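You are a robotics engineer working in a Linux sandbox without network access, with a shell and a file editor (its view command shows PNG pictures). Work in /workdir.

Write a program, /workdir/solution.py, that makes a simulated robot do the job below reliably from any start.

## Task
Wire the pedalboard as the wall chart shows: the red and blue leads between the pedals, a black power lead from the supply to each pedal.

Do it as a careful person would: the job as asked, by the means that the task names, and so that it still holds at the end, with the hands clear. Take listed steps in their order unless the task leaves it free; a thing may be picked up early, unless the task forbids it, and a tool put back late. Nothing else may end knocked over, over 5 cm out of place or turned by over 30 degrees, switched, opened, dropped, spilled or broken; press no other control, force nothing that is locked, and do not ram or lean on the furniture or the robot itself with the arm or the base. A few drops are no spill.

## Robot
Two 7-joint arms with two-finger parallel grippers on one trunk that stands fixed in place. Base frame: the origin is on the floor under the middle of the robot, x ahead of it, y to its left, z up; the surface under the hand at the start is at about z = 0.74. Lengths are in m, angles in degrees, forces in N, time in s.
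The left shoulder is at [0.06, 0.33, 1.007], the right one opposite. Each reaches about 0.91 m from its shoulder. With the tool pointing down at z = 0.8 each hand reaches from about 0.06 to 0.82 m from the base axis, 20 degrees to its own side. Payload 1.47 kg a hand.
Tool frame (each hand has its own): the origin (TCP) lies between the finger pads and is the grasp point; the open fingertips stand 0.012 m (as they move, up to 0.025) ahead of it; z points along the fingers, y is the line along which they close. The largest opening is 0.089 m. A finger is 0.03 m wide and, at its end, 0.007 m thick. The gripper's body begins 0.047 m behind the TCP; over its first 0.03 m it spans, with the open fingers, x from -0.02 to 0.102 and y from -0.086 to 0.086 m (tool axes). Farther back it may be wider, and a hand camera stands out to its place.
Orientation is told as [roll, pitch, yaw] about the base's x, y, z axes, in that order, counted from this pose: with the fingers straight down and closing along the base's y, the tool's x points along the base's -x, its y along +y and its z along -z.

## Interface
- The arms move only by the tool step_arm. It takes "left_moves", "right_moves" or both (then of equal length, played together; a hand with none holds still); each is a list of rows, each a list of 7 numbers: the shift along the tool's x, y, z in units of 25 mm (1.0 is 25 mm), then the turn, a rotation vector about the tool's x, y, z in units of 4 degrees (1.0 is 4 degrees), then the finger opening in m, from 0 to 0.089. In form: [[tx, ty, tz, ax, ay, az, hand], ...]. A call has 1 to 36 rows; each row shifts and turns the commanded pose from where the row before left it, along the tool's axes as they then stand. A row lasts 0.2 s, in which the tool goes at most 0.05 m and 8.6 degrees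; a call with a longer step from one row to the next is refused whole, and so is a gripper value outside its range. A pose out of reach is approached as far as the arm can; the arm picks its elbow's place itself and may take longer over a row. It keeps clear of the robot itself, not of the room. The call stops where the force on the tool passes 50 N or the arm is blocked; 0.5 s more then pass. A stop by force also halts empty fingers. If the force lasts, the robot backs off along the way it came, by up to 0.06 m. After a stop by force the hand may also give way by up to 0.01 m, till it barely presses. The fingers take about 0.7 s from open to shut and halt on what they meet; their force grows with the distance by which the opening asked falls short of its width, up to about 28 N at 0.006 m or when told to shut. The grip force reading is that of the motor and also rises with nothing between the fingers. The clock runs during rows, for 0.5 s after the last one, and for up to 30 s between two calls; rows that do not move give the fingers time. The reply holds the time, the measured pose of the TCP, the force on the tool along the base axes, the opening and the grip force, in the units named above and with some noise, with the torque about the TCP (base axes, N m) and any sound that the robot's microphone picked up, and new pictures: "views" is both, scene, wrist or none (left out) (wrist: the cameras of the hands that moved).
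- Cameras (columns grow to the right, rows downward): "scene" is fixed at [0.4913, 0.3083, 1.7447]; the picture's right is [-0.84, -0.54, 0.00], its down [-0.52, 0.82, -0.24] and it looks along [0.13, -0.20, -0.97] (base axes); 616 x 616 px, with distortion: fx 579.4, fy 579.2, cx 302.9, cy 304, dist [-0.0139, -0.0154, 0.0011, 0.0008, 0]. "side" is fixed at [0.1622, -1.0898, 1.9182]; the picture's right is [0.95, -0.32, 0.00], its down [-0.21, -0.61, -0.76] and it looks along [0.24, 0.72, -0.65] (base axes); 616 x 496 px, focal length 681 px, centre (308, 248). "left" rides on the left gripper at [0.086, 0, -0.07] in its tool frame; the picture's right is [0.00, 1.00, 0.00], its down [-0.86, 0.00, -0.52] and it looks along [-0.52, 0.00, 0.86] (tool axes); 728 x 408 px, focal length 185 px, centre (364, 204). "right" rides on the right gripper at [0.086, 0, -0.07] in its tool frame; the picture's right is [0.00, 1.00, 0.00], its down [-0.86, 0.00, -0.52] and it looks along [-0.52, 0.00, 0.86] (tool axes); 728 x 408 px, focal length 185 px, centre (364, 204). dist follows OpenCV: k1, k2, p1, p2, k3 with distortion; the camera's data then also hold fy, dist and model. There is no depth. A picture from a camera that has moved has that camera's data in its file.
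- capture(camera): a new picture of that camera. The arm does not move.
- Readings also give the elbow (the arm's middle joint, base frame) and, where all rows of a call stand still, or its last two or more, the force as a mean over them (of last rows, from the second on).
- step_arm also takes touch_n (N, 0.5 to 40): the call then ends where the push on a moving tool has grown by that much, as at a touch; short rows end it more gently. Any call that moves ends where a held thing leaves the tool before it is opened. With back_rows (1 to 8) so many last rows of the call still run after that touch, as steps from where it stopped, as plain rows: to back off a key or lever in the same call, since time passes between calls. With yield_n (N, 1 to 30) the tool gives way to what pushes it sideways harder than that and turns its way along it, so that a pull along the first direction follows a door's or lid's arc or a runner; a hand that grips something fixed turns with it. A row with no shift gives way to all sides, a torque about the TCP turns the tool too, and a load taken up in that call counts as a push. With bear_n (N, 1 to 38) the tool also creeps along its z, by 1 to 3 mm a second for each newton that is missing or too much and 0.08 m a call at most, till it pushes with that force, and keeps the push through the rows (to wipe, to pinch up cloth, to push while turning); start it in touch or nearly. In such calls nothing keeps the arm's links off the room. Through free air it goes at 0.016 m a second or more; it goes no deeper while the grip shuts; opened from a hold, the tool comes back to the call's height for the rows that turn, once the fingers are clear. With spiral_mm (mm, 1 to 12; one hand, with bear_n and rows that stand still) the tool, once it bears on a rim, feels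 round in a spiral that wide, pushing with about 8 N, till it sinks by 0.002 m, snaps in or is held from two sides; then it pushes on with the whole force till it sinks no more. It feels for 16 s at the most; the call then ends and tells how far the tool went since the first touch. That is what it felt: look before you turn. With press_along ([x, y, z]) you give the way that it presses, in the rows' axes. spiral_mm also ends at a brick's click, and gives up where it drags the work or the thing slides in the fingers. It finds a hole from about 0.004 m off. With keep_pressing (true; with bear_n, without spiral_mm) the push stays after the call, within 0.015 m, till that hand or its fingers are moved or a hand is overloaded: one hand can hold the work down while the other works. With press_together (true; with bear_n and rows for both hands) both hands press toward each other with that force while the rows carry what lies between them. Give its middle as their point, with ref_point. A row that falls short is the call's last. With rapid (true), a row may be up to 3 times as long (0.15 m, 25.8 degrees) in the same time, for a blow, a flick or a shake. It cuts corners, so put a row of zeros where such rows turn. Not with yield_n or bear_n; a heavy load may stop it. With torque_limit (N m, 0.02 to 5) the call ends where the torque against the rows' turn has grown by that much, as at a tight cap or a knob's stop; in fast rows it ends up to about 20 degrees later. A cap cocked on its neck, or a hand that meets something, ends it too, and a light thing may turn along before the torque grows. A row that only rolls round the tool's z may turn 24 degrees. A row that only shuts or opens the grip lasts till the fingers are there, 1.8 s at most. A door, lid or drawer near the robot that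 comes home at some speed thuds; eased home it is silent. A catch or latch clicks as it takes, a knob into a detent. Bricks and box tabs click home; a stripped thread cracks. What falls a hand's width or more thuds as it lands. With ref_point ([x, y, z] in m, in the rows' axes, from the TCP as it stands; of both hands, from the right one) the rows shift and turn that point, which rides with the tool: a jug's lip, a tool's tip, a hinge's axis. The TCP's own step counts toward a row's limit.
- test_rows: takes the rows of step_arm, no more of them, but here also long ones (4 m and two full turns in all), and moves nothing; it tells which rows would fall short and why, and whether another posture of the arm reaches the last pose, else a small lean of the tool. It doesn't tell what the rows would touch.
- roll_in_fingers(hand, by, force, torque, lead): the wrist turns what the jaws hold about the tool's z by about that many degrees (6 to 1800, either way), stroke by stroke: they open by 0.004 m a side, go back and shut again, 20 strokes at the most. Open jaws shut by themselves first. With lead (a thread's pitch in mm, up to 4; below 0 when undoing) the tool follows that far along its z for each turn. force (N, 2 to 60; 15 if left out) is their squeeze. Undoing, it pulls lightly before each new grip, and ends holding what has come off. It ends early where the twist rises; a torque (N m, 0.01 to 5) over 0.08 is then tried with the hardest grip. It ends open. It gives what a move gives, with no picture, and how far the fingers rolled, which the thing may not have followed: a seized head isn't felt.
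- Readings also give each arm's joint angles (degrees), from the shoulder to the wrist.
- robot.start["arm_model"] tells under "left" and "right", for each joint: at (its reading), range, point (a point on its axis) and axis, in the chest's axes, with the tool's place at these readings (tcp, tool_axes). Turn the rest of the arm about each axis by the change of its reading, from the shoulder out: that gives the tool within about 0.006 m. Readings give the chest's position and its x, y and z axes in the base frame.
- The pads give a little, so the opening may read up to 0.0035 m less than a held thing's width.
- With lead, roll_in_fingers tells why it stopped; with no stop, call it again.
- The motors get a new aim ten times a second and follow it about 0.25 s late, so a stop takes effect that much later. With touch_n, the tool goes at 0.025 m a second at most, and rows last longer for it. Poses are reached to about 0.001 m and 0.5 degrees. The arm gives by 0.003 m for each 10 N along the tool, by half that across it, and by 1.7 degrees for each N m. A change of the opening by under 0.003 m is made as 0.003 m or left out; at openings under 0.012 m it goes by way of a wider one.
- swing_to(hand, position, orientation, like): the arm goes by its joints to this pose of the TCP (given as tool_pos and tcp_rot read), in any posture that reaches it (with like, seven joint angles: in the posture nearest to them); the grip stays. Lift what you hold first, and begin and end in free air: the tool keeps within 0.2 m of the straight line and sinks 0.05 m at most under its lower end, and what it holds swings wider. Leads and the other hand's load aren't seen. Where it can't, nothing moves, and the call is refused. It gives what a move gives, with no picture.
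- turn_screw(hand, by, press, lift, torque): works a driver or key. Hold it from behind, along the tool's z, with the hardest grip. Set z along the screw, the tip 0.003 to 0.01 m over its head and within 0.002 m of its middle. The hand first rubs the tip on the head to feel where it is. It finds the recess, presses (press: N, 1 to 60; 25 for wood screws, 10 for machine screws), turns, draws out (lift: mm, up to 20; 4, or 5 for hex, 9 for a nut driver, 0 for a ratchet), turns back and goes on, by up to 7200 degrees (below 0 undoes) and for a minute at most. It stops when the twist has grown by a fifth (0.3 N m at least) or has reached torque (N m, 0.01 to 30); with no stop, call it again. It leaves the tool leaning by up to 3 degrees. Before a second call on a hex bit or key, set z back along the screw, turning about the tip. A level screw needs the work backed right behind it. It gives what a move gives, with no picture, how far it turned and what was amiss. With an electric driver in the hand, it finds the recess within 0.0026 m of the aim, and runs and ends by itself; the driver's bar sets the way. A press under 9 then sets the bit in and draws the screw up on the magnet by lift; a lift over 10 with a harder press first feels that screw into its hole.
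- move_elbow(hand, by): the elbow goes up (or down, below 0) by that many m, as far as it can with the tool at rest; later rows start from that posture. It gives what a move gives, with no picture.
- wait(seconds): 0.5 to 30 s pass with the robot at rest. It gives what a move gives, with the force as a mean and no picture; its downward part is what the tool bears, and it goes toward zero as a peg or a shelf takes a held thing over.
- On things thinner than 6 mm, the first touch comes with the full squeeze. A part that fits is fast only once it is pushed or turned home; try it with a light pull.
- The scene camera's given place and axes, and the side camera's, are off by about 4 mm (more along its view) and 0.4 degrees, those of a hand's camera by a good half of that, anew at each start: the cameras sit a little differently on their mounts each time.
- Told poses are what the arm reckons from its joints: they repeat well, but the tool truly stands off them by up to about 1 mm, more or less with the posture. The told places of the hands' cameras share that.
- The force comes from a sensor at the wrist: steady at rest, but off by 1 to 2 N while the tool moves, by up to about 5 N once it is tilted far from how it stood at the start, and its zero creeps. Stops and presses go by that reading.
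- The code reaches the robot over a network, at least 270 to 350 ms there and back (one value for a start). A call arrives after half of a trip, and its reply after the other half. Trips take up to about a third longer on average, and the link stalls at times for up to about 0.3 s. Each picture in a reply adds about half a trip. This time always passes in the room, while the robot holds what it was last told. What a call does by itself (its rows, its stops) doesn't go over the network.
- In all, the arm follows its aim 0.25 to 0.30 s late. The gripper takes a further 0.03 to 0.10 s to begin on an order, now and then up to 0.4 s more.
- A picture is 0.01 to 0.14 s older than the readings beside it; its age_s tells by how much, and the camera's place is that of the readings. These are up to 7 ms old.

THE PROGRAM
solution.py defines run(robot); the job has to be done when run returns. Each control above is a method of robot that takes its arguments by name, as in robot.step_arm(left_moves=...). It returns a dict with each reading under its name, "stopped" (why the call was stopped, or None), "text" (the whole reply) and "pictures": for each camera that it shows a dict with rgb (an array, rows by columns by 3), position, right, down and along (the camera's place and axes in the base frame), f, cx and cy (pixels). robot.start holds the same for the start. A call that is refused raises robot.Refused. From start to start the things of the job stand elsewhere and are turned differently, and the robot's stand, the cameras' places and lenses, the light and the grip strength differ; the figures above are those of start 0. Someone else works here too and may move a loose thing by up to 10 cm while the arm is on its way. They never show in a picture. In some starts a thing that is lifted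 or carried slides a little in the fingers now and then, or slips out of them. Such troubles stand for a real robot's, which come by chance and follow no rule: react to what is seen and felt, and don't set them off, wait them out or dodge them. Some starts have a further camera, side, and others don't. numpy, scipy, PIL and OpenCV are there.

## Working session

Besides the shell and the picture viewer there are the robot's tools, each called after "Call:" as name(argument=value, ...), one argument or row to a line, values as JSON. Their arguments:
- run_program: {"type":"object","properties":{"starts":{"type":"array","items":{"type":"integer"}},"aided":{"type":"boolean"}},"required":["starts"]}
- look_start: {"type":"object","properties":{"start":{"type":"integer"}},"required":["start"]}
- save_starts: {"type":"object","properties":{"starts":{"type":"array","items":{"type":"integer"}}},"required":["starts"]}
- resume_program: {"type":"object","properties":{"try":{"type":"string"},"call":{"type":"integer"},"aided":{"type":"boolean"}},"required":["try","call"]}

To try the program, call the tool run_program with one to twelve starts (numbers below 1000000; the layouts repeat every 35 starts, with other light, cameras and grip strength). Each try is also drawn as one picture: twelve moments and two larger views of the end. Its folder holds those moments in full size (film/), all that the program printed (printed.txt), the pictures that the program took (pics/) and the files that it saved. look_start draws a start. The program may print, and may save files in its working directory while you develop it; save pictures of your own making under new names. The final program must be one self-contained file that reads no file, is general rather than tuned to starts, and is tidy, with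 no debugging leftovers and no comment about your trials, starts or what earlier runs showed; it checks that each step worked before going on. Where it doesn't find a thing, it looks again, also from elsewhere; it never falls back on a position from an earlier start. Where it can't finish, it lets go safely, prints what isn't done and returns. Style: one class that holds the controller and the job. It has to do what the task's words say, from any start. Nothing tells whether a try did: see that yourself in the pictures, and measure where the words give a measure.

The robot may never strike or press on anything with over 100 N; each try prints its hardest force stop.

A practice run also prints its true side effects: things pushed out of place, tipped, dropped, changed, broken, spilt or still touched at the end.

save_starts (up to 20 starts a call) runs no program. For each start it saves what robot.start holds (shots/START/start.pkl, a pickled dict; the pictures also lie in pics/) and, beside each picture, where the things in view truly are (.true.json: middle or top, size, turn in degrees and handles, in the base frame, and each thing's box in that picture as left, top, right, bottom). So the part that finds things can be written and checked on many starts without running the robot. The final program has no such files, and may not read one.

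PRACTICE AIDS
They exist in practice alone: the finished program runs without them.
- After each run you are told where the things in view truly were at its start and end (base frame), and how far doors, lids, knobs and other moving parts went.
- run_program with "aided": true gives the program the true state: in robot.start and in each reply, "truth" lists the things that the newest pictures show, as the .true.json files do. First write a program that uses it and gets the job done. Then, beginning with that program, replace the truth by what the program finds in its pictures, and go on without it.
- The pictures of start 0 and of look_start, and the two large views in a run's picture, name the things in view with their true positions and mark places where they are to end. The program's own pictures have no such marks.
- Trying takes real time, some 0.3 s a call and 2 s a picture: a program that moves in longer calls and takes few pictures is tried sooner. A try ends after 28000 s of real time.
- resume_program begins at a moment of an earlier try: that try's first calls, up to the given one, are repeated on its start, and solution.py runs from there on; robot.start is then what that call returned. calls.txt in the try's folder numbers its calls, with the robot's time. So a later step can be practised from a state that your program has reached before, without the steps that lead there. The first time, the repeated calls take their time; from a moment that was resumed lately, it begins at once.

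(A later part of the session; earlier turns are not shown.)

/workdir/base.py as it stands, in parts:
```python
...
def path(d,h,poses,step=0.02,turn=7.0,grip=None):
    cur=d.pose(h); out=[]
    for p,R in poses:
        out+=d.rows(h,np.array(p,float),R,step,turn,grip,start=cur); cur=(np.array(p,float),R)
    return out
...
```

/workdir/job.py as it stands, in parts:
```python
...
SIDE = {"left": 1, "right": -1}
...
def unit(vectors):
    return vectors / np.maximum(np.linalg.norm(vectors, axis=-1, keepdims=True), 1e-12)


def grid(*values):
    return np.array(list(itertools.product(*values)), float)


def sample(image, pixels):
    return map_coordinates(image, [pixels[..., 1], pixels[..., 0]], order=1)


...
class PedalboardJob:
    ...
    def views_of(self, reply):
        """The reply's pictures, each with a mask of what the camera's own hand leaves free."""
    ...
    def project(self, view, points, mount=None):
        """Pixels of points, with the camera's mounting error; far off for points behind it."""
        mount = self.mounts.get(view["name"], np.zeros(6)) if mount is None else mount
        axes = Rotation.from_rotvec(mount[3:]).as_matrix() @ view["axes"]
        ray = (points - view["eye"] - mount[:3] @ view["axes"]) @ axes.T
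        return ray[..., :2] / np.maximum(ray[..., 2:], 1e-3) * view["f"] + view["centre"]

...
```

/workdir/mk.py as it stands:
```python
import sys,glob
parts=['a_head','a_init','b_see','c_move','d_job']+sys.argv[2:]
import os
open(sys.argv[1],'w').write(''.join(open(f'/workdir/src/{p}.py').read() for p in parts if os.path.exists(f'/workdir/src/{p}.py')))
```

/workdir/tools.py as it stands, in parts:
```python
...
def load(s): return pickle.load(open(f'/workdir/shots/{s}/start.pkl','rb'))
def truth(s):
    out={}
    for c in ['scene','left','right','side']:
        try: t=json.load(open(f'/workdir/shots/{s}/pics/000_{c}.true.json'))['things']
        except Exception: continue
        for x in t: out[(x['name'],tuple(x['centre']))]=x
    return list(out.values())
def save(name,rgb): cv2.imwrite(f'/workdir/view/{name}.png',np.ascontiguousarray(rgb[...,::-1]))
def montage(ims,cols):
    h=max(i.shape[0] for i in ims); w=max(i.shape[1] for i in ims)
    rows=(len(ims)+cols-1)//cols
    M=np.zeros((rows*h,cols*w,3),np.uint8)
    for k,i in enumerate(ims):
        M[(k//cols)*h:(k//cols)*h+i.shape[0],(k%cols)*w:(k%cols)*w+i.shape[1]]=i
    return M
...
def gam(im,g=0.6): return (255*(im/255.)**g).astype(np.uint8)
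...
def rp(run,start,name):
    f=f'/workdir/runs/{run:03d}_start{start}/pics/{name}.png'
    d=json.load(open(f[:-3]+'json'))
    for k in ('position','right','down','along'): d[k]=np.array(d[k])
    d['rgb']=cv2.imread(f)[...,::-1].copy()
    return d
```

```bash
cd /workdir && cat src/b_see.py
```

```text
    # ------------------------------------------------------------------ pictures

    def views_of(self, reply):
        """The reply's pictures, each with a mask of what the camera's own hand leaves free."""
        views = []
        for name, picture in reply["pictures"].items():
            free = np.ones(picture["rgb"].shape[:2], np.float32)
            if name in SIDE:
                gap = 810 * reply[name + "_grip_width"]
                hand = np.array([(0, 204), (0, 131), (1.1 * gap - 5, 131), (0.9 * gap - 5, 66),
                                 (gap - 5, 16), (gap + 20, 16), (gap + 62, 81),
                                 (0.6 * gap + 175, 141), (270, 204)])
                for side in (1, -1):
                    corners = hand * [side, 1] + [picture["cx"], picture["cy"]]
                    cv2.fillPoly(free, [corners.astype(np.int32)], 0)
            views.append(dict(
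                name=name, rgb=picture["rgb"].astype(np.float32), free=free, mixes={},
                eye=np.array(picture["position"], float), f=picture["f"],
                axes=np.array([picture["right"], picture["down"], picture["along"]], float),
                centre=np.array([picture["cx"], picture["cy"]]) - 0.5))
        return views

    def project(self, view, points, mount=None):
        """Pixels of points, with the camera's mounting error; far off for points behind it."""
        mount = self.mounts.get(view["name"], np.zeros(6)) if mount is None else mount
        axes = Rotation.from_rotvec(mount[3:]).as_matrix() @ view["axes"]
        ray = (points - view["eye"] - mount[:3] @ view["axes"]) @ axes.T
        return ray[..., :2] / np.maximum(ray[..., 2:], 1e-3) * view["f"] + view["centre"]

    def measure_edges(self, view, pose, outline, reach):
        """Finds a model's outline in a picture, within reach (m) of where the pose puts it.

        Gives the points in view, the edge's pixel and normal at each, and a weight."""
        found = [(np.zeros((0, 3)), np.zeros((0, 2)), np.zeros((0, 2)), np.zeros(0))]
        for mix, points, along, outward in outline(local(pose, view["eye"])):
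            depth = (place(pose, points) - view["eye"]) @ view["axes"][2]
            if not (depth > 0.04).any():
                continue
            if mix not in view["mixes"]:
                view["mixes"][mix] = cv2.GaussianBlur(view["rgb"] @ np.float32(mix), (0, 0), 0.7)
            pixels, ahead, outside = (self.project(view, place(pose, points + 0.001 * step))
                                      for step in (0, along, outward))
            tangent = unit(ahead - pixels)
            normal = tangent[:, ::-1] * [1, -1]
            normal *= np.sign(((outside - pixels) * normal).sum(1, keepdims=True))
            span = max(2.5, reach * view["f"] / np.median(depth[depth > 0.04]))
            steps = np.arange(-span - 1, span + 1.01, 0.5)
            lines = pixels[:, None] + steps[:, None] * normal[:, None]
            profile = sum(sample(view["mixes"][mix], lines + k * tangent[:, None])
                          for k in (-1.2, 0, 1.2)) / 3
            fall, steps = profile[:, :-4] - profile[:, 4:], steps[2:-2]
            best = np.argmax(fall * np.exp(-0.5 * (steps / span) ** 2), 1).clip(1, len(steps) - 2)
            before, peak, after = (fall[np.arange(len(best)), best + k] for k in (-1, 0, 1))
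            shift = steps[best] + 0.25 * (before - after) / np.minimum(
                before - 2 * peak + after, -1e-6)
            is_edge = (peak >= before) & (peak >= after) & (peak > 4)
            weight = is_edge * peak / (abs(peak) + 12)
            seen = (depth > 0.04) & (sample(view["free"], lines).min(1) > 0.99)
            edge = pixels + (is_edge * shift)[:, None] * normal
            found.append((points[seen], edge[seen], normal[seen], weight[seen]))
        return [np.concatenate(part) for part in zip(*found)]

    def align(self, views, pose, outline, spread, reaches, calibrate=False):
        """Fits a model's pose to its edges; spread is how far each coordinate may be off.

        With calibrate, the hand cameras' mounting errors are fitted too. Gives the pose, the
        number of outline points that agree, and their share of those in view."""
        hands = list(SIDE) if calibrate else []
        scale = np.r_[spread, np.tile([0.0025, 0.0025, 0.003, 0.004, 0.004, 0.004], len(hands))]
        start = np.r_[pose, np.zeros(6 * len(hands))]

        def unpack(state):
            values = start + scale * state
            return values[:6], dict(zip(hands, values[6:].reshape(-1, 6)))

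        def misses(state):
            fitted, mounts = unpack(state)
            return np.concatenate([
                ((self.project(view, place(fitted, points), mounts.get(view["name"])) - edge)
                 * normal).sum(1) for view, (points, edge, normal, _) in zip(views, edges)])

        state = np.zeros(len(scale))
        for reach in reaches:
            fitted, mounts = unpack(state)
            self.mounts.update(mounts)
            edges = [self.measure_edges(view, fitted, outline, reach) for view in views]
            weight, miss = np.concatenate([e[3] for e in edges]), misses(state)
            slope = np.stack([(misses(state + 1e-4 * step) - miss) / 1e-4
                              for step in np.eye(len(state))], 1)
            change = np.zeros(len(state))
            for _ in range(8):
                trust = weight / (1 + ((miss + slope @ change) / max(0.5, 150 * reach)) ** 2)
                change = -np.linalg.solve(slope.T @ (trust[:, None] * slope) + np.eye(len(state)),
                                          slope.T @ (trust * miss) + state)
            state += change
        fitted, mounts = unpack(state)
        self.mounts.update(mounts)
        agree = int(((abs(misses(state)) < 0.9) & (weight > 0)).sum())
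        return fitted, agree, agree / max(len(weight), 1)

    # ------------------------------------------------------------------ seeing the board

    @staticmethod
    def board_outline(eye, names=tuple(UNITS)):
        """Points on the units' silhouettes as seen from eye, with directions along and out."""
        outline = []
        for name in names:
            box, mix = UNITS[name]
            facing = np.array([eye < box[0], eye > box[1]])
            points, along = [], []
            for a, i, j in itertools.product(range(3), (0, 1), (0, 1)):
                b, c = (a + 1) % 3, (a + 2) % 3
                if facing[i, b] != facing[j, c]:
                    count = int((box[1, a] - box[0, a]) / 0.007)
                    edge = np.linspace(box[0], box[1], count + 2)[1:-1]
                    edge[:, b], edge[:, c] = box[i, b], box[j, c]
                    points += list(edge)
                    along += [np.eye(3)[a]] * count
            points, along = np.array(points), np.array(along)
            shown = np.ones(len(points), bool)
            for other in set(UNITS) - {name}:
                cuts = (UNITS[other][0][:, None] + [[[-0.002]], [[0.002]]] - points) / (eye - points)
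                enter, leave = cuts.min(0).max(1), cuts.max(0).min(1)
                shown &= (enter > leave) | (leave < 0)
            outward = unit(np.cross(along, points - eye))
            outward *= np.sign(((points - box.mean(0)) * outward).sum(1, keepdims=True))
            outline.append((mix, points[shown], along[shown], outward[shown]))
        return outline

    def search_board(self, views):
        """The board's rough pose, from the green and the orange pedal side by side."""
        hues = []
        for view in views:
            logs = np.log(cv2.GaussianBlur(view["rgb"], (0, 0), 1.0) + 6)
            redness = logs[..., 0] - logs[..., 1]
            for name, hue in (("compressor", ramp(-redness, 0.15, 0.4)),
                              ("overdrive", ramp(redness, 0.5, 0.8))):
                hues.append((view, name, cv2.GaussianBlur((hue - 0.3) * view["free"], (0, 0), 1.0)))
        pose = np.array([0.65, 0.1, TABLE, 0, 0, 0])
        for fine, spans, steps in ((False, (0.3, 0.39, 42), (0.015, 0.015, 6)),
                                   (True, (0.045, 0.021, 21), (0.003, 0.003, 1.2))):
            xs, ys, yaws = (middle + np.arange(-span, span + 1e-6, step)
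                            for middle, span, step in zip(pose[[0, 1, 5]], spans, steps))
            places = grid(xs, ys, [TABLE])
            score = np.zeros((len(yaws), len(places)))
            for view, name, hue in hues:
                if fine:
                    _, rim, _, outward = self.board_outline(local(pose, view["eye"]), [name])[0]
                    points = np.r_[(rim - 0.004 * outward)[::2], (rim + 0.004 * outward)[::2]]
                    signs = np.repeat([1, -1], len(points) // 2)
                else:
                    low, high = UNITS[name][0]
                    points = low + grid((0.03, 0.25, 0.5, 0.9), (0.1, 0.5, 0.9), [1]) * (high - low)
                    signs = np.ones(len(points))
                for row, yaw in zip(score, yaws):
                    turned = place(np.array([0, 0, 0, 0, 0, yaw]), points)
                    row += warp(hue, self.project(view, places[:, None] + turned)) @ signs
            turn, spot = np.unravel_index(score.argmax(), score.shape)
            pose = np.r_[places[spot], 0, 0, yaws[turn]]
        return pose

    def fit_board(self, views, calibrate=False):
        """Updates the board's pose from these views; tells whether the board was found."""
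        for search in (False, True):
            guess = self.search_board(views) if search else self.board
            pose, agree, share = self.align(
                views, guess, self.board_outline, (0.05, 0.05, 0, 0, 0, 10),
                (0.008, 0.005, 0.004, 0.003, 0.002, 0.002), calibrate)
            self.fit_quality = agree, share
            if agree >= 20 and share >= 0.5:
                self.board = pose
                return True
        return False

    # ------------------------------------------------------------------ seeing plugs

    def table_maps(self, views, low, high):
        """How red, blue, black and yellow each cell of the table between two corners looks."""
        xs, ys = np.arange(low[0], high[0], CELL), np.arange(low[1], high[1], CELL)
        cells = np.stack(np.meshgrid(xs, ys, [TABLE + 0.006], indexing="ij"), -1)[:, :, 0]
        disc = cv2.getStructuringElement(cv2.MORPH_ELLIPSE, (19, 19))
        sums, total = 0.0, 0.0
        for view in views:
            free = view["free"].copy()
            for near, far in BOARD_SOLIDS:
                corners = place(self.board, grid((near[0], far[0]), np.linspace(near[1], far[1], 12),
                                                 (near[2], far[2])))
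                corners = corners[(corners - view["eye"]) @ view["axes"][2] > 0.015]
                if len(corners) > 2:
                    hull = cv2.convexHull(self.project(view, corners).astype(np.int32))
                    cv2.fillConvexPoly(free, hull, 0)
            pixels = self.project(view, cells)
            weight = (warp(free, pixels) > 0.99) * ramp(unit(view["eye"] - cells)[..., 2], 0.35, 0.9) ** 2
            r, g, b = np.moveaxis(warp(cv2.GaussianBlur(view["rgb"], (0, 0), 0.6), pixels) + 5, -1, 0)
            red, blue = ramp(np.log(r / g), 0.5, 0.9), ramp(np.log(b / r), 0.0, 0.35)
            around = cv2.morphologyEx(cv2.GaussianBlur(r, (0, 0), 1.0), cv2.MORPH_CLOSE, disc)
            black = ramp(1 - r / around, 0.2, 0.7) * (1 - red) * (1 - blue)
            yellow = ramp(np.log(g / b), 0.9, 1.2)
            sums, total = sums + weight * np.array([red, blue, black, yellow]), total + weight
        maps = np.float32(sums / np.maximum(total, 0.02))
        return dict(zip(("red", "blue", "black", "yellow"), maps), corner=np.array(low[:2]))

    @staticmethod
    def read_map(maps, colour, points):
        return warp(maps[colour], ((points[..., :2] - maps["corner"]) / CELL)[..., ::-1])

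    def find_plugs(self, maps, colour):
        """Poses of the plugs of one colour that lie on the table, each with a score, best first."""
        radius, half = PLUGS[colour]["radius"], PLUGS[colour]["half"]
        solid = cv2.GaussianBlur(maps[colour], (0, 0), 0.003 / CELL)
        cloth = cv2.GaussianBlur(maps["yellow"], (0, 0), 0.008 / CELL)
        spots = np.argwhere((solid > 0.5) & (cloth < 0.35))[:20000] * CELL + maps["corner"]
        if not len(spots):
            return []
        spots = np.c_[spots, np.full(len(spots), TABLE + radius)]
        body, wide = np.linspace(0.002 - half, half - 0.002, 6), radius + 0.0045
        parts = ((1.0, grid(body, (0.002 - radius, radius - 0.002), [0])),
                 (-0.6, grid(body, (-wide, wide), [0])),
                 (-0.4, grid((half + 0.004, half + 0.007), (-0.0045, 0.0045), [0])),
                 (-0.25, grid((-half - 0.012, -half - 0.02), (-0.0065, 0.0065), [0])))
        across = np.arange(-0.006, 0.0061, CELL)
        tail = grid(-half - np.array([0.012, 0.019, 0.026, 0.033]), across, [0])
        headings = np.arange(0, 360, 6.0)
        scores = np.zeros((len(headings), len(spots)))
        for score, heading in zip(scores, headings):
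            def read(points):
                turned = place(np.array([0, 0, 0, 0, 0, heading]), points)
                return self.read_map(maps, colour, spots[:, None] + turned)

            def cable(points):
                return read(points).reshape(len(spots), -1, len(across)).max(2).mean(1)

            score += sum(share * read(points).mean(1) for share, points in parts)
            score += 0.6 * np.minimum(cable(tail) - 0.7, 0) - 0.2 * cable(tail * [-1, 1, 1])
        best, plugs = scores.max(0), []
        while best.max() > 0.2 and len(plugs) < 10:
            spot = best.argmax()
            plugs.append((np.r_[spots[spot], 0, 0, headings[scores[:, spot].argmax()]], best[spot]))
            apart = local(plugs[-1][0], spots)
            best[np.hypot(apart[:, 0] / (2.2 * half), apart[:, 1] / (1.6 * radius)) < 1] = 0
        return plugs

    def fit_plug(self, views, pose, colour, spread):
        """Fits the plug's body, a cylinder, to its edges."""
        radius, half, mix = (PLUGS[colour][key] for key in ("radius", "half", "mix"))

        def outline(eye):
            axis, toward = np.array([1.0, 0, 0]), unit(eye * [0, 1, 1])
            side = np.cross(axis, toward)
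            probes = [(x * axis + sign * radius * side, axis, sign * side)
                      for x in np.linspace(0.003 - half, half - 0.003, 10) for sign in (1, -1)]
            for end in (1,) if colour == "black" else (1, -1):
                rim = -toward if end * eye[0] > half else toward
                for turn in np.radians((45, 55, 65, 115, 125, 135)):
                    spoke = math.cos(turn) * side + math.sin(turn) * rim
                    probes.append((end * half * axis + radius * spoke, np.cross(axis, spoke), end * axis))
            return [(mix, *map(np.array, zip(*probes)))]

        return self.align(views, pose, outline, spread, (0.004, 0.003, 0.002, 0.002))
```

```bash
cd /workdir && cat src/c_move.py src/dev0.py && cat kin.py && cat tools.py && cat t5.py
```

```text
    # ------------------------------------------------------------------ moving

    def pose(self, hand):
        """The hand's pose, its yaw counted on with the last joint so that turns stay in range."""
        pose = np.r_[self.now[hand + "_tool_pos"], self.now[hand + "_tcp_rot"]]
        pose[5] = wrap(pose[5], SIDE[hand] * (self.now[hand + "_joint angles"][6] + 175))
        return pose

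    def force(self, hand):
        return np.array(self.now[hand + "_wrist_force"], float)

    def rows(self, hand, waypoints, step, turn):
        rows, here = [], self.pose(hand)
        for goal in waypoints:
            way = goal - here
            count = math.ceil(max(np.linalg.norm(way[:3]) / step, np.linalg.norm(way[3:]) / turn, 1))
            for there in np.linspace(here, goal, count + 1)[1:]:
                axes = axes_of(here) @ TOOL
                spin = Rotation.from_matrix(axes.T @ axes_of(there) @ TOOL).as_rotvec()
                row = [*((there - here)[:3] @ axes / 0.025), *(np.degrees(spin) / 4), self.opening[hand]]
                rows.append([float(value) for value in row])
                here = there
        return rows

    def move(self, paths, step=0.04, turn=7.5, free=True, **options):
        """Takes each hand through its waypoints. A free move has to arrive."""
        moves = {hand: self.rows(hand, path, step, turn) for hand, path in paths.items()}
        count = max(map(len, moves.values()))
        for hand, rows in moves.items():
            rows += [[0.0] * 6 + [self.opening[hand]]] * (count - len(rows))
        views = options.pop("views", "none")
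        for first in range(0, count, 36):
            self.now = self.robot.step_arm(
                **{hand + "_moves": rows[first:first + 36] for hand, rows in moves.items()},
                views=views if first + 36 >= count else "none", **options)
            if self.now["stopped"]:
                break
        for hand, path in paths.items():
            short = path[-1] - self.pose(hand)
            if free and (self.now["stopped"] or np.linalg.norm(short[:3]) > 0.006
                         or np.linalg.norm(short[3:]) > 4):
                raise RuntimeError(f"the {hand} hand did not arrive ({self.now['stopped']})")

    def grip(self, hand, opening, rows=1):
        self.opening[hand] = opening
        self.now = self.robot.step_arm(**{hand + "_moves": [[0.0] * 6 + [opening]] * rows})
        return self.now[hand + "_grip_width"]

    def before_board(self, distance, y, height, pitch=0.0, yaw=0.0):
        """A pose that far in front of the sockets, at that y on the board and height over the table."""
        return np.r_[place(self.board, [FACE - distance, y, height]), 0, pitch, yaw]

    def look(self, paths):
        self.move(paths, views="wrist")
        return self.views_of(self.now)


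def run(robot):
    import json
    j = PedalboardJob(robot); log=[]
    def note():
        log.append({k:v for k,v in j.now.items() if k not in('pictures','text')})
    j.board = j.search_board(j.views_of(j.now))
    paths={}
    for hand, side in SIDE.items():
        yaw=j.pose(hand)[5]
        paths[hand]=[np.array([0.46,0.2*side,1.02,0,0,yaw+45*np.sign(180*side-yaw)])]
    j.move(paths); note()
    for hand,y,like in (("left",0.10,[55,20,-50,122,18,38,20]),("right",-0.18,[60,28,-35,101,9,38,24])):
        p=j.before_board(0.05,y,0.17,20,180)
        j.now=robot.swing_to(hand=hand,position=p[:3].tolist(),orientation=p[3:].tolist(),like=like); note()
    V=j.look({h:[j.pose(h)] for h in SIDE}); note()
    V+=j.look({"left":[j.before_board(0.085,min(0.16,0.31-j.board[1]),0.185,15,25)],"right":[j.before_board(0.085,-0.24,0.185,15,-5)]}); note()
    ok=j.fit_board(V,True)
    j.opening={'left':0.014,'right':0.014}
    j.look({"left":[j.before_board(0.09,0.07,0.115,0,j.board[5])],"right":[j.before_board(0.09,-0.15,0.115,0,j.board[5])]}); note()
    print(ok,np.round(j.fit_quality,2),[(r['left_joint angles'][6],r['left_elbow'][1]) for r in (log[2],log[4],log[5])])
    json.dump(log,open('log.json','w'))
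import numpy as np
from scipy.spatial.transform import Rotation as Rot
from scipy.optimize import least_squares
from base import rot
class Kin:
    def __init__(s,start,h):
        m=start['arm_model'][h]; s.q0=np.array(m['at']); s.ax=np.array(m['axis']); s.ax/=np.linalg.norm(s.ax,axis=1)[:,None]
        c=np.array(start['chest position']); s.pt=np.array(m['point'])+c; s.tcp=np.array(m['tcp'])+c
        s.R=rot(*start[h+'_tcp_rot']); s.rng=np.array(m['range'])
    def fk(s,q):
        R=np.eye(3); t=np.zeros(3); pts=[]
        for a,p,d in zip(s.ax,s.pt,np.radians(q-s.q0)):
            pts.append(R@p+t)
            r=Rot.from_rotvec(a*d).as_matrix(); t=t+R@(p-r@p); R=R@r
        return R@s.tcp+t,R@s.R,np.array(pts)
    def ik(s,p,R,seed,extra):
        def f(q):
            a,b,pts=s.fk(q)
            return np.r_[(a-p)*1000,np.degrees(Rot.from_matrix(b@R.T).as_rotvec())*3,extra(q,pts),0.002*(q-seed)]
        r=least_squares(f,seed); return r.x,np.abs(r.fun[:7]).max(),s.fk(r.x)[2]
import pickle, json, numpy as np, cv2
def load(s): return pickle.load(open(f'/workdir/shots/{s}/start.pkl','rb'))
def truth(s):
    out={}
    for c in ['scene','left','right','side']:
        try: t=json.load(open(f'/workdir/shots/{s}/pics/000_{c}.true.json'))['things']
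        except Exception: continue
        for x in t: out[(x['name'],tuple(x['centre']))]=x
    return list(out.values())
def save(name,rgb): cv2.imwrite(f'/workdir/view/{name}.png',np.ascontiguousarray(rgb[...,::-1]))
def montage(ims,cols):
    h=max(i.shape[0] for i in ims); w=max(i.shape[1] for i in ims)
    rows=(len(ims)+cols-1)//cols
    M=np.zeros((rows*h,cols*w,3),np.uint8)
    for k,i in enumerate(ims):
        M[(k//cols)*h:(k//cols)*h+i.shape[0],(k%cols)*w:(k%cols)*w+i.shape[1]]=i
    return M
def label(im,t):
    im=np.ascontiguousarray(im.copy()); cv2.putText(im,str(t),(4,18),0,0.6,(255,255,0),2); return im
def pic(run,name):
    import glob
    f=glob.glob(f'/workdir/runs/{run:03d}_*/pics/{name}.png')[0]
    d=json.load(open(f[:-3]+'json'))
    for k in ('position','right','down','along'): d[k]=np.array(d[k])
    d['rgb']=cv2.imread(f)[...,::-1].copy()
    return d
def gam(im,g=0.6): return (255*(im/255.)**g).astype(np.uint8)
def proj(c,P):
    P=np.asarray(P,float); d=P-c['position']
    z=d@c['along']; x=d@c['right']/z; y=d@c['down']/z
    if 'dist' in c:
        k1,k2,p1,p2,k3=c['dist']; r2=x*x+y*y; q=1+k1*r2+k2*r2**2+k3*r2**3
        x,y=x*q+2*p1*x*y+p2*(r2+2*x*x), y*q+p1*(r2+2*y*y)+2*p2*x*y
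    return np.stack([c['f']*x+c['cx'],c.get('fy',c['f'])*y+c['cy']],-1),z
def rect(c,o,a,b,w,h,res,interp=cv2.INTER_CUBIC):
    u,v=np.meshgrid(np.arange(w)*res,np.arange(h)*res)
    P=np.array(o)+u[...,None]*np.array(a)+v[...,None]*np.array(b)
    q,z=proj(c,P); q[z<0.01]=-99
    return cv2.remap(c['rgb'],(q[...,0]-0.5).astype('f4'),(q[...,1]-0.5).astype('f4'),interp)
def top(c,x0=0.85,y0=0.6,w=0.9,h=0.6,res=0.001,z=0.745,grid=True):
    im=np.ascontiguousarray(gam(rect(c,[x0,y0,z],[0,-1,0],[-1,0,0],int(w/res),int(h/res),res)))
    if grid:
        for y in np.arange(-1,1,0.1):
            k=int(round((y0-y)/res)); cv2.line(im,(k,0),(k,8),(0,255,255)); cv2.putText(im,'%.1f'%y,(k-12,20),0,0.35,(0,255,255))
        for x in np.arange(0,1,0.1):
            k=int(round((x0-x)/res)); cv2.line(im,(0,k),(8,k),(0,255,255)); cv2.putText(im,'%.1f'%x,(10,k+4),0,0.35,(0,255,255))
    return im
def rp(run,start,name):
    f=f'/workdir/runs/{run:03d}_start{start}/pics/{name}.png'
    d=json.load(open(f[:-3]+'json'))
    for k in ('position','right','down','along'): d[k]=np.array(d[k])
    d['rgb']=cv2.imread(f)[...,::-1].copy()
    return d
from tools import *; from job import *; import time
np.set_printoptions(linewidth=200,suppress=True,precision=1)
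def V(j,run,s,names,w): 
    out=[]
    for n in names: out+=j.views_of({'pictures':{n[4:]:rp(run,s,n)},n[4:]+'_grip_width':w})
    return out
if __name__=='__main__':
  for s in (35,37,38,42,45,52,53,57,61,64,66,67):
    j=PedalboardJob(None); t=time.time()
    A=V(j,8,s,('001_left','001_right'),0.089); j.board=j.search_board(A)
    ok=j.fit_board(A+V(j,8,s,('002_left','002_right','003_left','003_right'),0.089),True); q=j.fit_quality; t1=time.time()
    m=j.table_maps(A,(j.board[0]-0.5,-0.4),(j.board[0],0.6))
    T=json.load(open(f'runs/008_start{s}/log.json'))[0]['truth']; o=''
    for c,nm in (('red','red patch plug'),('blue','blue patch plug'),('black','power plug')):
        P=np.array([t['centre'] for t in T if t['name']==nm]); o+='\n    '+c
        for p,sc in j.find_plugs(m,c):
            e=local(p,P); e=e[np.linalg.norm(e,axis=1).argmin()]
            if np.linalg.norm(e)>0.02: o+='  [FALSE %.2f %.2f,%.2f]'%(sc,p[0],p[1]); continue
            p2,n,sh=j.fit_plug(A,p,c,(.005,.005,0,0,0,10)); e2=local(p2,P); e2=e2[np.linalg.norm(e2,axis=1).argmin()]
            o+='  %.2f(%d,%d>%d,%d;%.1f)'%(sc,*np.round(e[:2]*1e3),*np.round(e2[:2]*1e3),sh)
    print(s,ok,q,'%.1f %.1f'%(t1-t,time.time()-t1),o)
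```

View /workdir/start0/pics/000_scene.png

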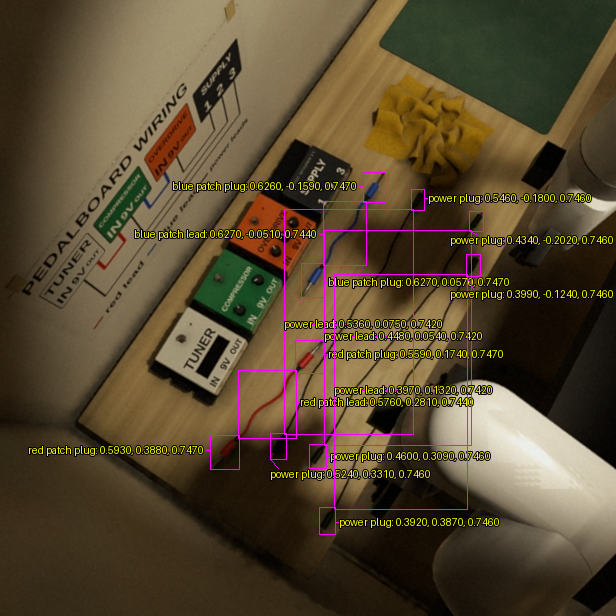

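```bash
cd /workdir && ls runs | tr '\n' ' '; ls runs/011_start32 runs/011_start32/pics; python -c "
import json
from tools import *
s=load(0)
print(s.keys())
print(json.dumps(s['arm_model'])[:2500])
for t in truth(0): print(t['name'],t['centre'],t.get('turn'),t.get('size'))
"
```

```text
003_start1 004_start1 005_start1 006_start1 007_start1 007_start36 008_start35 008_start37 008_start38 008_start42 008_start45 008_start52 008_start53 008_start57 008_start61 008_start64 008_start66 008_start67 009_start32 009_start6 009_start7 010_start32 011_start13 011_start17 011_start20 011_start24 011_start29 011_start32 011_start6 011_start8 runs/011_start32:
calls.txt
film
film.png
log.json
pics
printed.txt
solution.py

runs/011_start32/pics:
000_left.json
000_left.png
000_right.json
000_right.png
000_scene.json
000_scene.png
000_side.json
000_side.png
005_left.json
005_left.png
005_right.json
005_right.png
007_left.json
007_left.png
007_right.json
007_right.png
009_left.json
009_left.png
009_right.json
009_right.png
dict_keys(['stopped', 'text', 'time_s', 'left_tool_pos', 'left_tcp_rot', 'left_wrist_force', 'left_ft_torque', 'left_grip_width', 'left_grip_force', 'left_joint angles', 'left_elbow', 'right_tool_pos', 'right_tcp_rot', 'right_wrist_force', 'right_ft_torque', 'right_grip_width', 'right_grip_force', 'right_joint angles', 'right_elbow', 'chest position', 'chest axes', 'pictures', 'arm_model'])
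{"left": {"at": [23.38, -25.36, -6.47, 121.58, -2.8, 83.73, -162.11], "range": [[-175.0, 175.0], [-116.0, 118.0], [-175.0, 175.0], [-3.0, 181.0], [-175.0, 175.0], [-95.0, 178.0], [-175.0, 175.0]], "point": [[0.06, 0.33, 0.0], [0.06, 0.33, 0.0], [-0.0552, 0.3798, 0.2648], [-0.0096, 0.3665, 0.2871], [0.3238, 0.2632, 0.3261], [0.3238, 0.2632, 0.3261], [0.396, 0.24, 0.229]], "axis": [[0.0, 0.0, -1.0], [0.3968, 0.9179, 0.0], [0.3931, -0.1699, -0.9037], [0.3007, 0.9525, -0.0483], [-0.9461, 0.3043, 0.1107], [0.3062, 0.952, 0.0002], [0.0014, -0.0006, 1.0]], "slides": [false, false, false, false, false, false, false], "tcp": [0.3958, 0.2401, 0.0792], "tool_axes": [[-1.0, -0.001, 0.0014], [-0.001, 1.0, 0.0006], [-0.0014, 0.0006, -1.0]]}, "right": {"at": [35.05, -10.57, 3.82, 106.44, 0.74, 84.06, -141.24], "range": [[-175.0, 175.0], [-116.0, 118.0], [-175.0, 175.0], [-3.0, 181.0], [-175.0, 175.0], [-95.0, 178.0], [-175.0, 175.0]], "point": [[0.06, -0.33, 0.0], [0.06, -0.33, 0.0], [0.016, -0.3609, 0.288], [0.0562, -0.3284, 0.2976], [0.3276, -0.1095, 0.3395], [0.3276, -0.1095, 0.3395], [0.3869, -0.0619, 0.2426]], "axis": [[0.0, 0.0, 1.0], [-0.5743, 0.8186, 0.0], [-0.1501, -0.1053, 0.983], [-0.6266, 0.7793, -0.0122], [0.776, 0.6223, -0.1028], [-0.6256, 0.7801, 0.0006], [0.0002, 0.001, -1.0]], "slides": [false, false, false, false, false, false, false], "tcp": [0.3869, -0.0617, 0.0928], "tool_axes": [[-1.0, 0.0006, -0.0002], [0.0006, 1.0, 0.001], [0.0002, 0.001, -1.0]]}}
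red patch lead [0.576, 0.281, 0.744] None None
red patch plug [0.593, 0.388, 0.747] None [0.014, 0.014, 0.07]
red patch plug [0.559, 0.174, 0.747] None [0.014, 0.014, 0.07]
blue patch lead [0.627, -0.051, 0.744] None None
blue patch plug [0.627, 0.057, 0.747] None [0.014, 0.014, 0.07]
blue patch plug [0.626, -0.159, 0.747] None [0.014, 0.014, 0.07]
power lead [0.536, 0.075, 0.742] None None
power plug [0.524, 0.331, 0.746] None [0.012, 0.012, 0.046]
power plug [0.546, -0.18, 0.746] None [0.012, 0.012, 0.046]
power lead [0.448, 0.054, 0.742] None None
power plug [0.46, 0.309, 0.746] None [0.012, 0.012, 0.046]
power plug [0.434, -0.202, 0.746] None [0.012, 0.012, 0.046]
power lead [0.397, 0.132, 0.742] None None
power plug [0.392, 0.387, 0.746] None [0.012, 0.012, 0.046]
power plug [0.399, -0.124, 0.746] None [0.012, 0.012, 0.046]
```

```bash
cd /workdir && python -c "
from tools import *
ims=[gam(rp(11,17,n)['rgb']) for n in ('005_left','005_right','007_left','007_right','009_left','009_right')]
save('a',montage(ims,2))
"; cat runs/011_start17/calls.txt | cut -c1-200
```

```text
1 3.0 s step_arm
2 6.3 s swing_to
3 10.2 s swing_to
4 11.3 s step_arm
5 17.3 s step_arm
6 19.5 s step_armTraceback (most recent call last):
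  File "<string>", line 3, in <module>
    ims=[gam(rp(11,17,n)['rgb']) for n in ('005_left','005_right','007_left','007_right','009_left','009_right')]
             ~~^^^^^^^^^
  File "/workdir/tools.py", line 50, in rp
    d=json.load(open(f[:-3]+'json'))
                ~~~~^^^^^^^^^^^^^^^
FileNotFoundError: [Errno 2] No such file or directory: '/workdir/runs/011_start17/pics/007_left.json'
```

View /workdir/view/a.png

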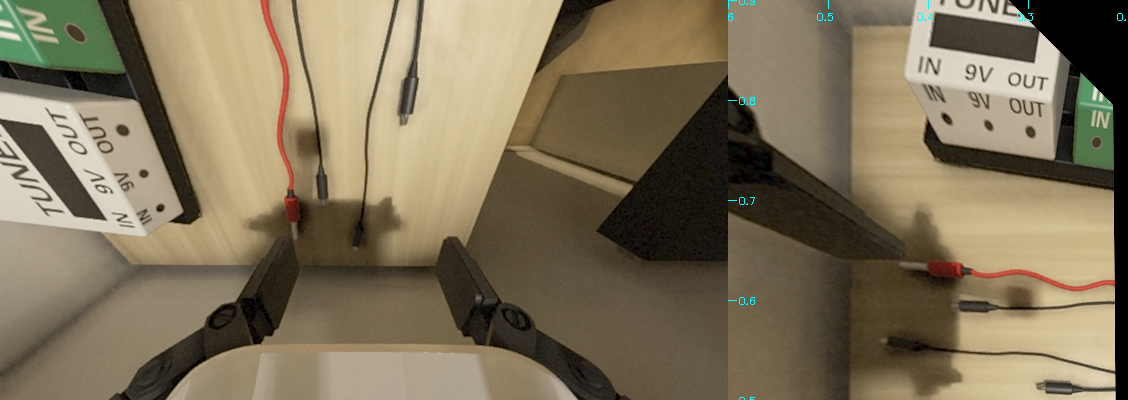

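```bash
cd /workdir && ls runs/011_start17/pics | grep png | tr '\n' ' '; python -c "
from tools import *
import glob,os
N=sorted(os.path.basename(f)[:-4] for f in glob.glob('runs/011_start17/pics/*.png') if '000' not in f)
ims=[gam(rp(11,17,n)['rgb']) for n in N]
save('a',montage(ims,2))
"
```

```text
000_left.png 000_right.png 000_scene.png 000_side.png 005_left.png 005_right.png 006_left.png 006_right.png 008_left.png 008_right.png 
```

View /workdir/view/a.png

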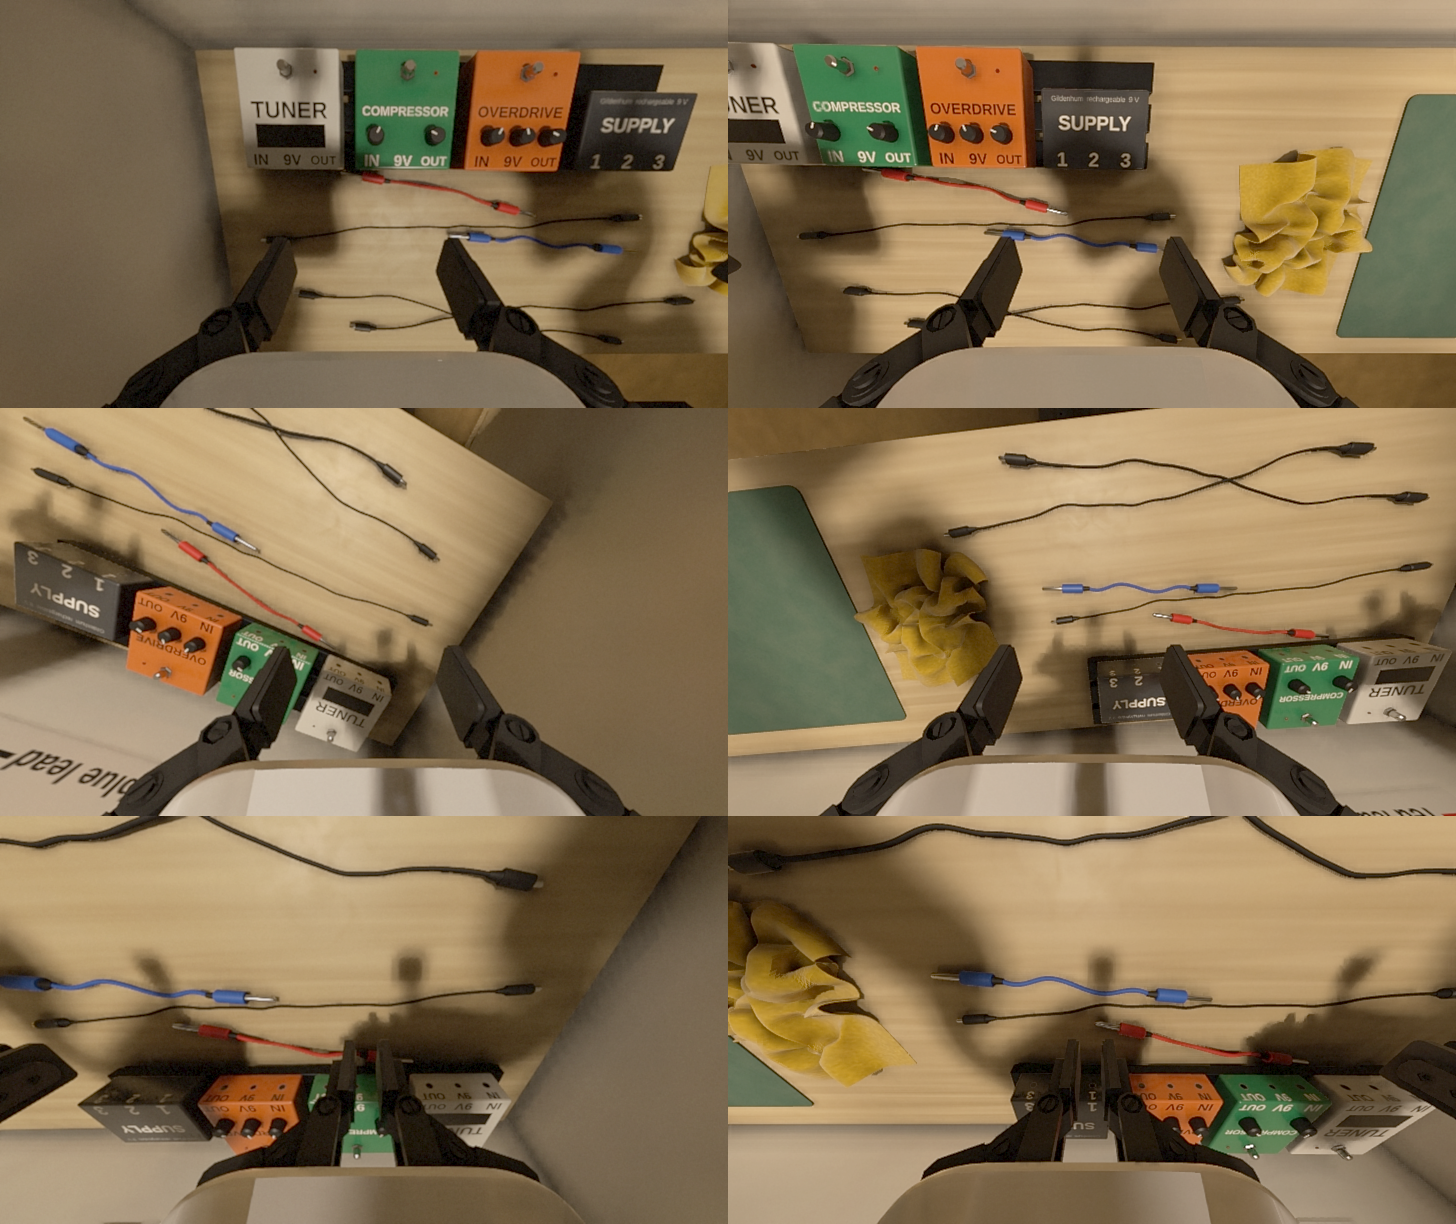

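```bash
cd /workdir && cat > src/a_init.py <<'E'


class PedalboardJob:
    def __init__(self, robot):
        self.robot = robot
        self.now = robot.start
        self.opening = {hand: 0.089 for hand in SIDE}
        self.mounts = {hand: np.zeros(6) for hand in SIDE}
        self.board = None
        self.held = {}
        self.seated = set()

E
cat > t7.py <<'E'
from tools import *; from job import *; import time, types
np.set_printoptions(linewidth=200,suppress=True,precision=2)
def J(): return PedalboardJob(types.SimpleNamespace(start={}))
def V(j,run,s,names,w): 
    out=[]
    for n in names: out+=j.views_of({'pictures':{n[4:]:rp(run,s,n)},n[4:]+'_grip_width':w})
    return out
if __name__=='__main__':
  for s in (35,37,38,42,45,52,53,57,61,64,66,67):
    j=J(); A=V(j,8,s,('001_left','001_right'),0.089)
    T=json.load(open(f'runs/008_start{s}/log.json'))[0]['truth']; o=''
    v=A[1]; P=np.array([t['centre'] for t in T if t['name']=='power lead'])
    tab=np.median(np.stack([sample(v['rgb'][...,k],j.project(v,grid(np.linspace(.4,.5,9),np.linspace(-.1,.3,20),[.74]))) for k in range(3)],1),0)
    o+=str(tab)
    for nm in ('red patch plug','blue patch plug','power plug'):
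        P=np.array([t['centre'] for t in T if t['name']==nm]); P=P[np.argsort(P[:,1])]
        c=P[0]+(0.01 if 'patch' in nm else 0)*unit(P[-1]-P[0])
        o+=' '+str(np.array([sample(v['rgb'][...,k],j.project(v,c[None]))[0] for k in range(3)])/tab)
    print(s,o)
E
python mk.py job.py; python t7.py; python -c "
from tools import *; from job import *
B=pickle.load(open('boards2.pkl','rb')); print(type(B), B[0] if not isinstance(B,dict) else list(B.items())[0])
"
```

```text
35 [165.06 143.35  95.87] [0.95 0.19 0.2 ] [0.11 0.23 0.73] [0.29 0.33 0.45]
37 [135.1  104.94  63.17] [1.07 0.21 0.22] [0.36 0.62 1.77] [0.44 0.51 0.75]
38 [177.02 138.75  83.34] [0.99 0.22 0.23] [0.17 0.29 0.84] [0.05 0.04 0.04]
42 [165.46 138.47  85.04] [1.   0.21 0.22] [0.3  0.51 1.46] [0.05 0.05 0.04]
45 [172.18 140.92  86.64] [0.72 0.16 0.19] [0.37 0.58 1.58] [0.16 0.15 0.18]
52 [169.33 133.12  78.69] [0.98 0.23 0.28] [0.45 0.66 1.68] [0.04 0.04 0.03]
53 [166.25 128.25  76.89] [0.94 0.2  0.23] [0.11 0.24 0.84] [0.18 0.18 0.23]
57 [158.84 127.91  78.94] [0.95 0.18 0.18] [0.25 0.49 1.52] [0.15 0.16 0.19]
61 [132.58 101.    58.55] [0.94 0.14 0.13] [0.06 0.13 0.51] [0.08 0.09 0.11]
64 [155.28 123.7   73.14] [0.86 0.16 0.14] [0.13 0.29 0.99] [0.17 0.17 0.24]
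66 [121.07  99.25  61.21] [0.95 0.17 0.18] [0.25 0.45 1.36] [0.19 0.2  0.28]
67 [153.36 124.35  79.1 ] [1.02 0.19 0.2 ] [0.23 0.47 1.52] [0.06 0.05 0.03]
<class 'dict'> (0, array([0.72470878, 0.09172244, 0.04870571]))
```

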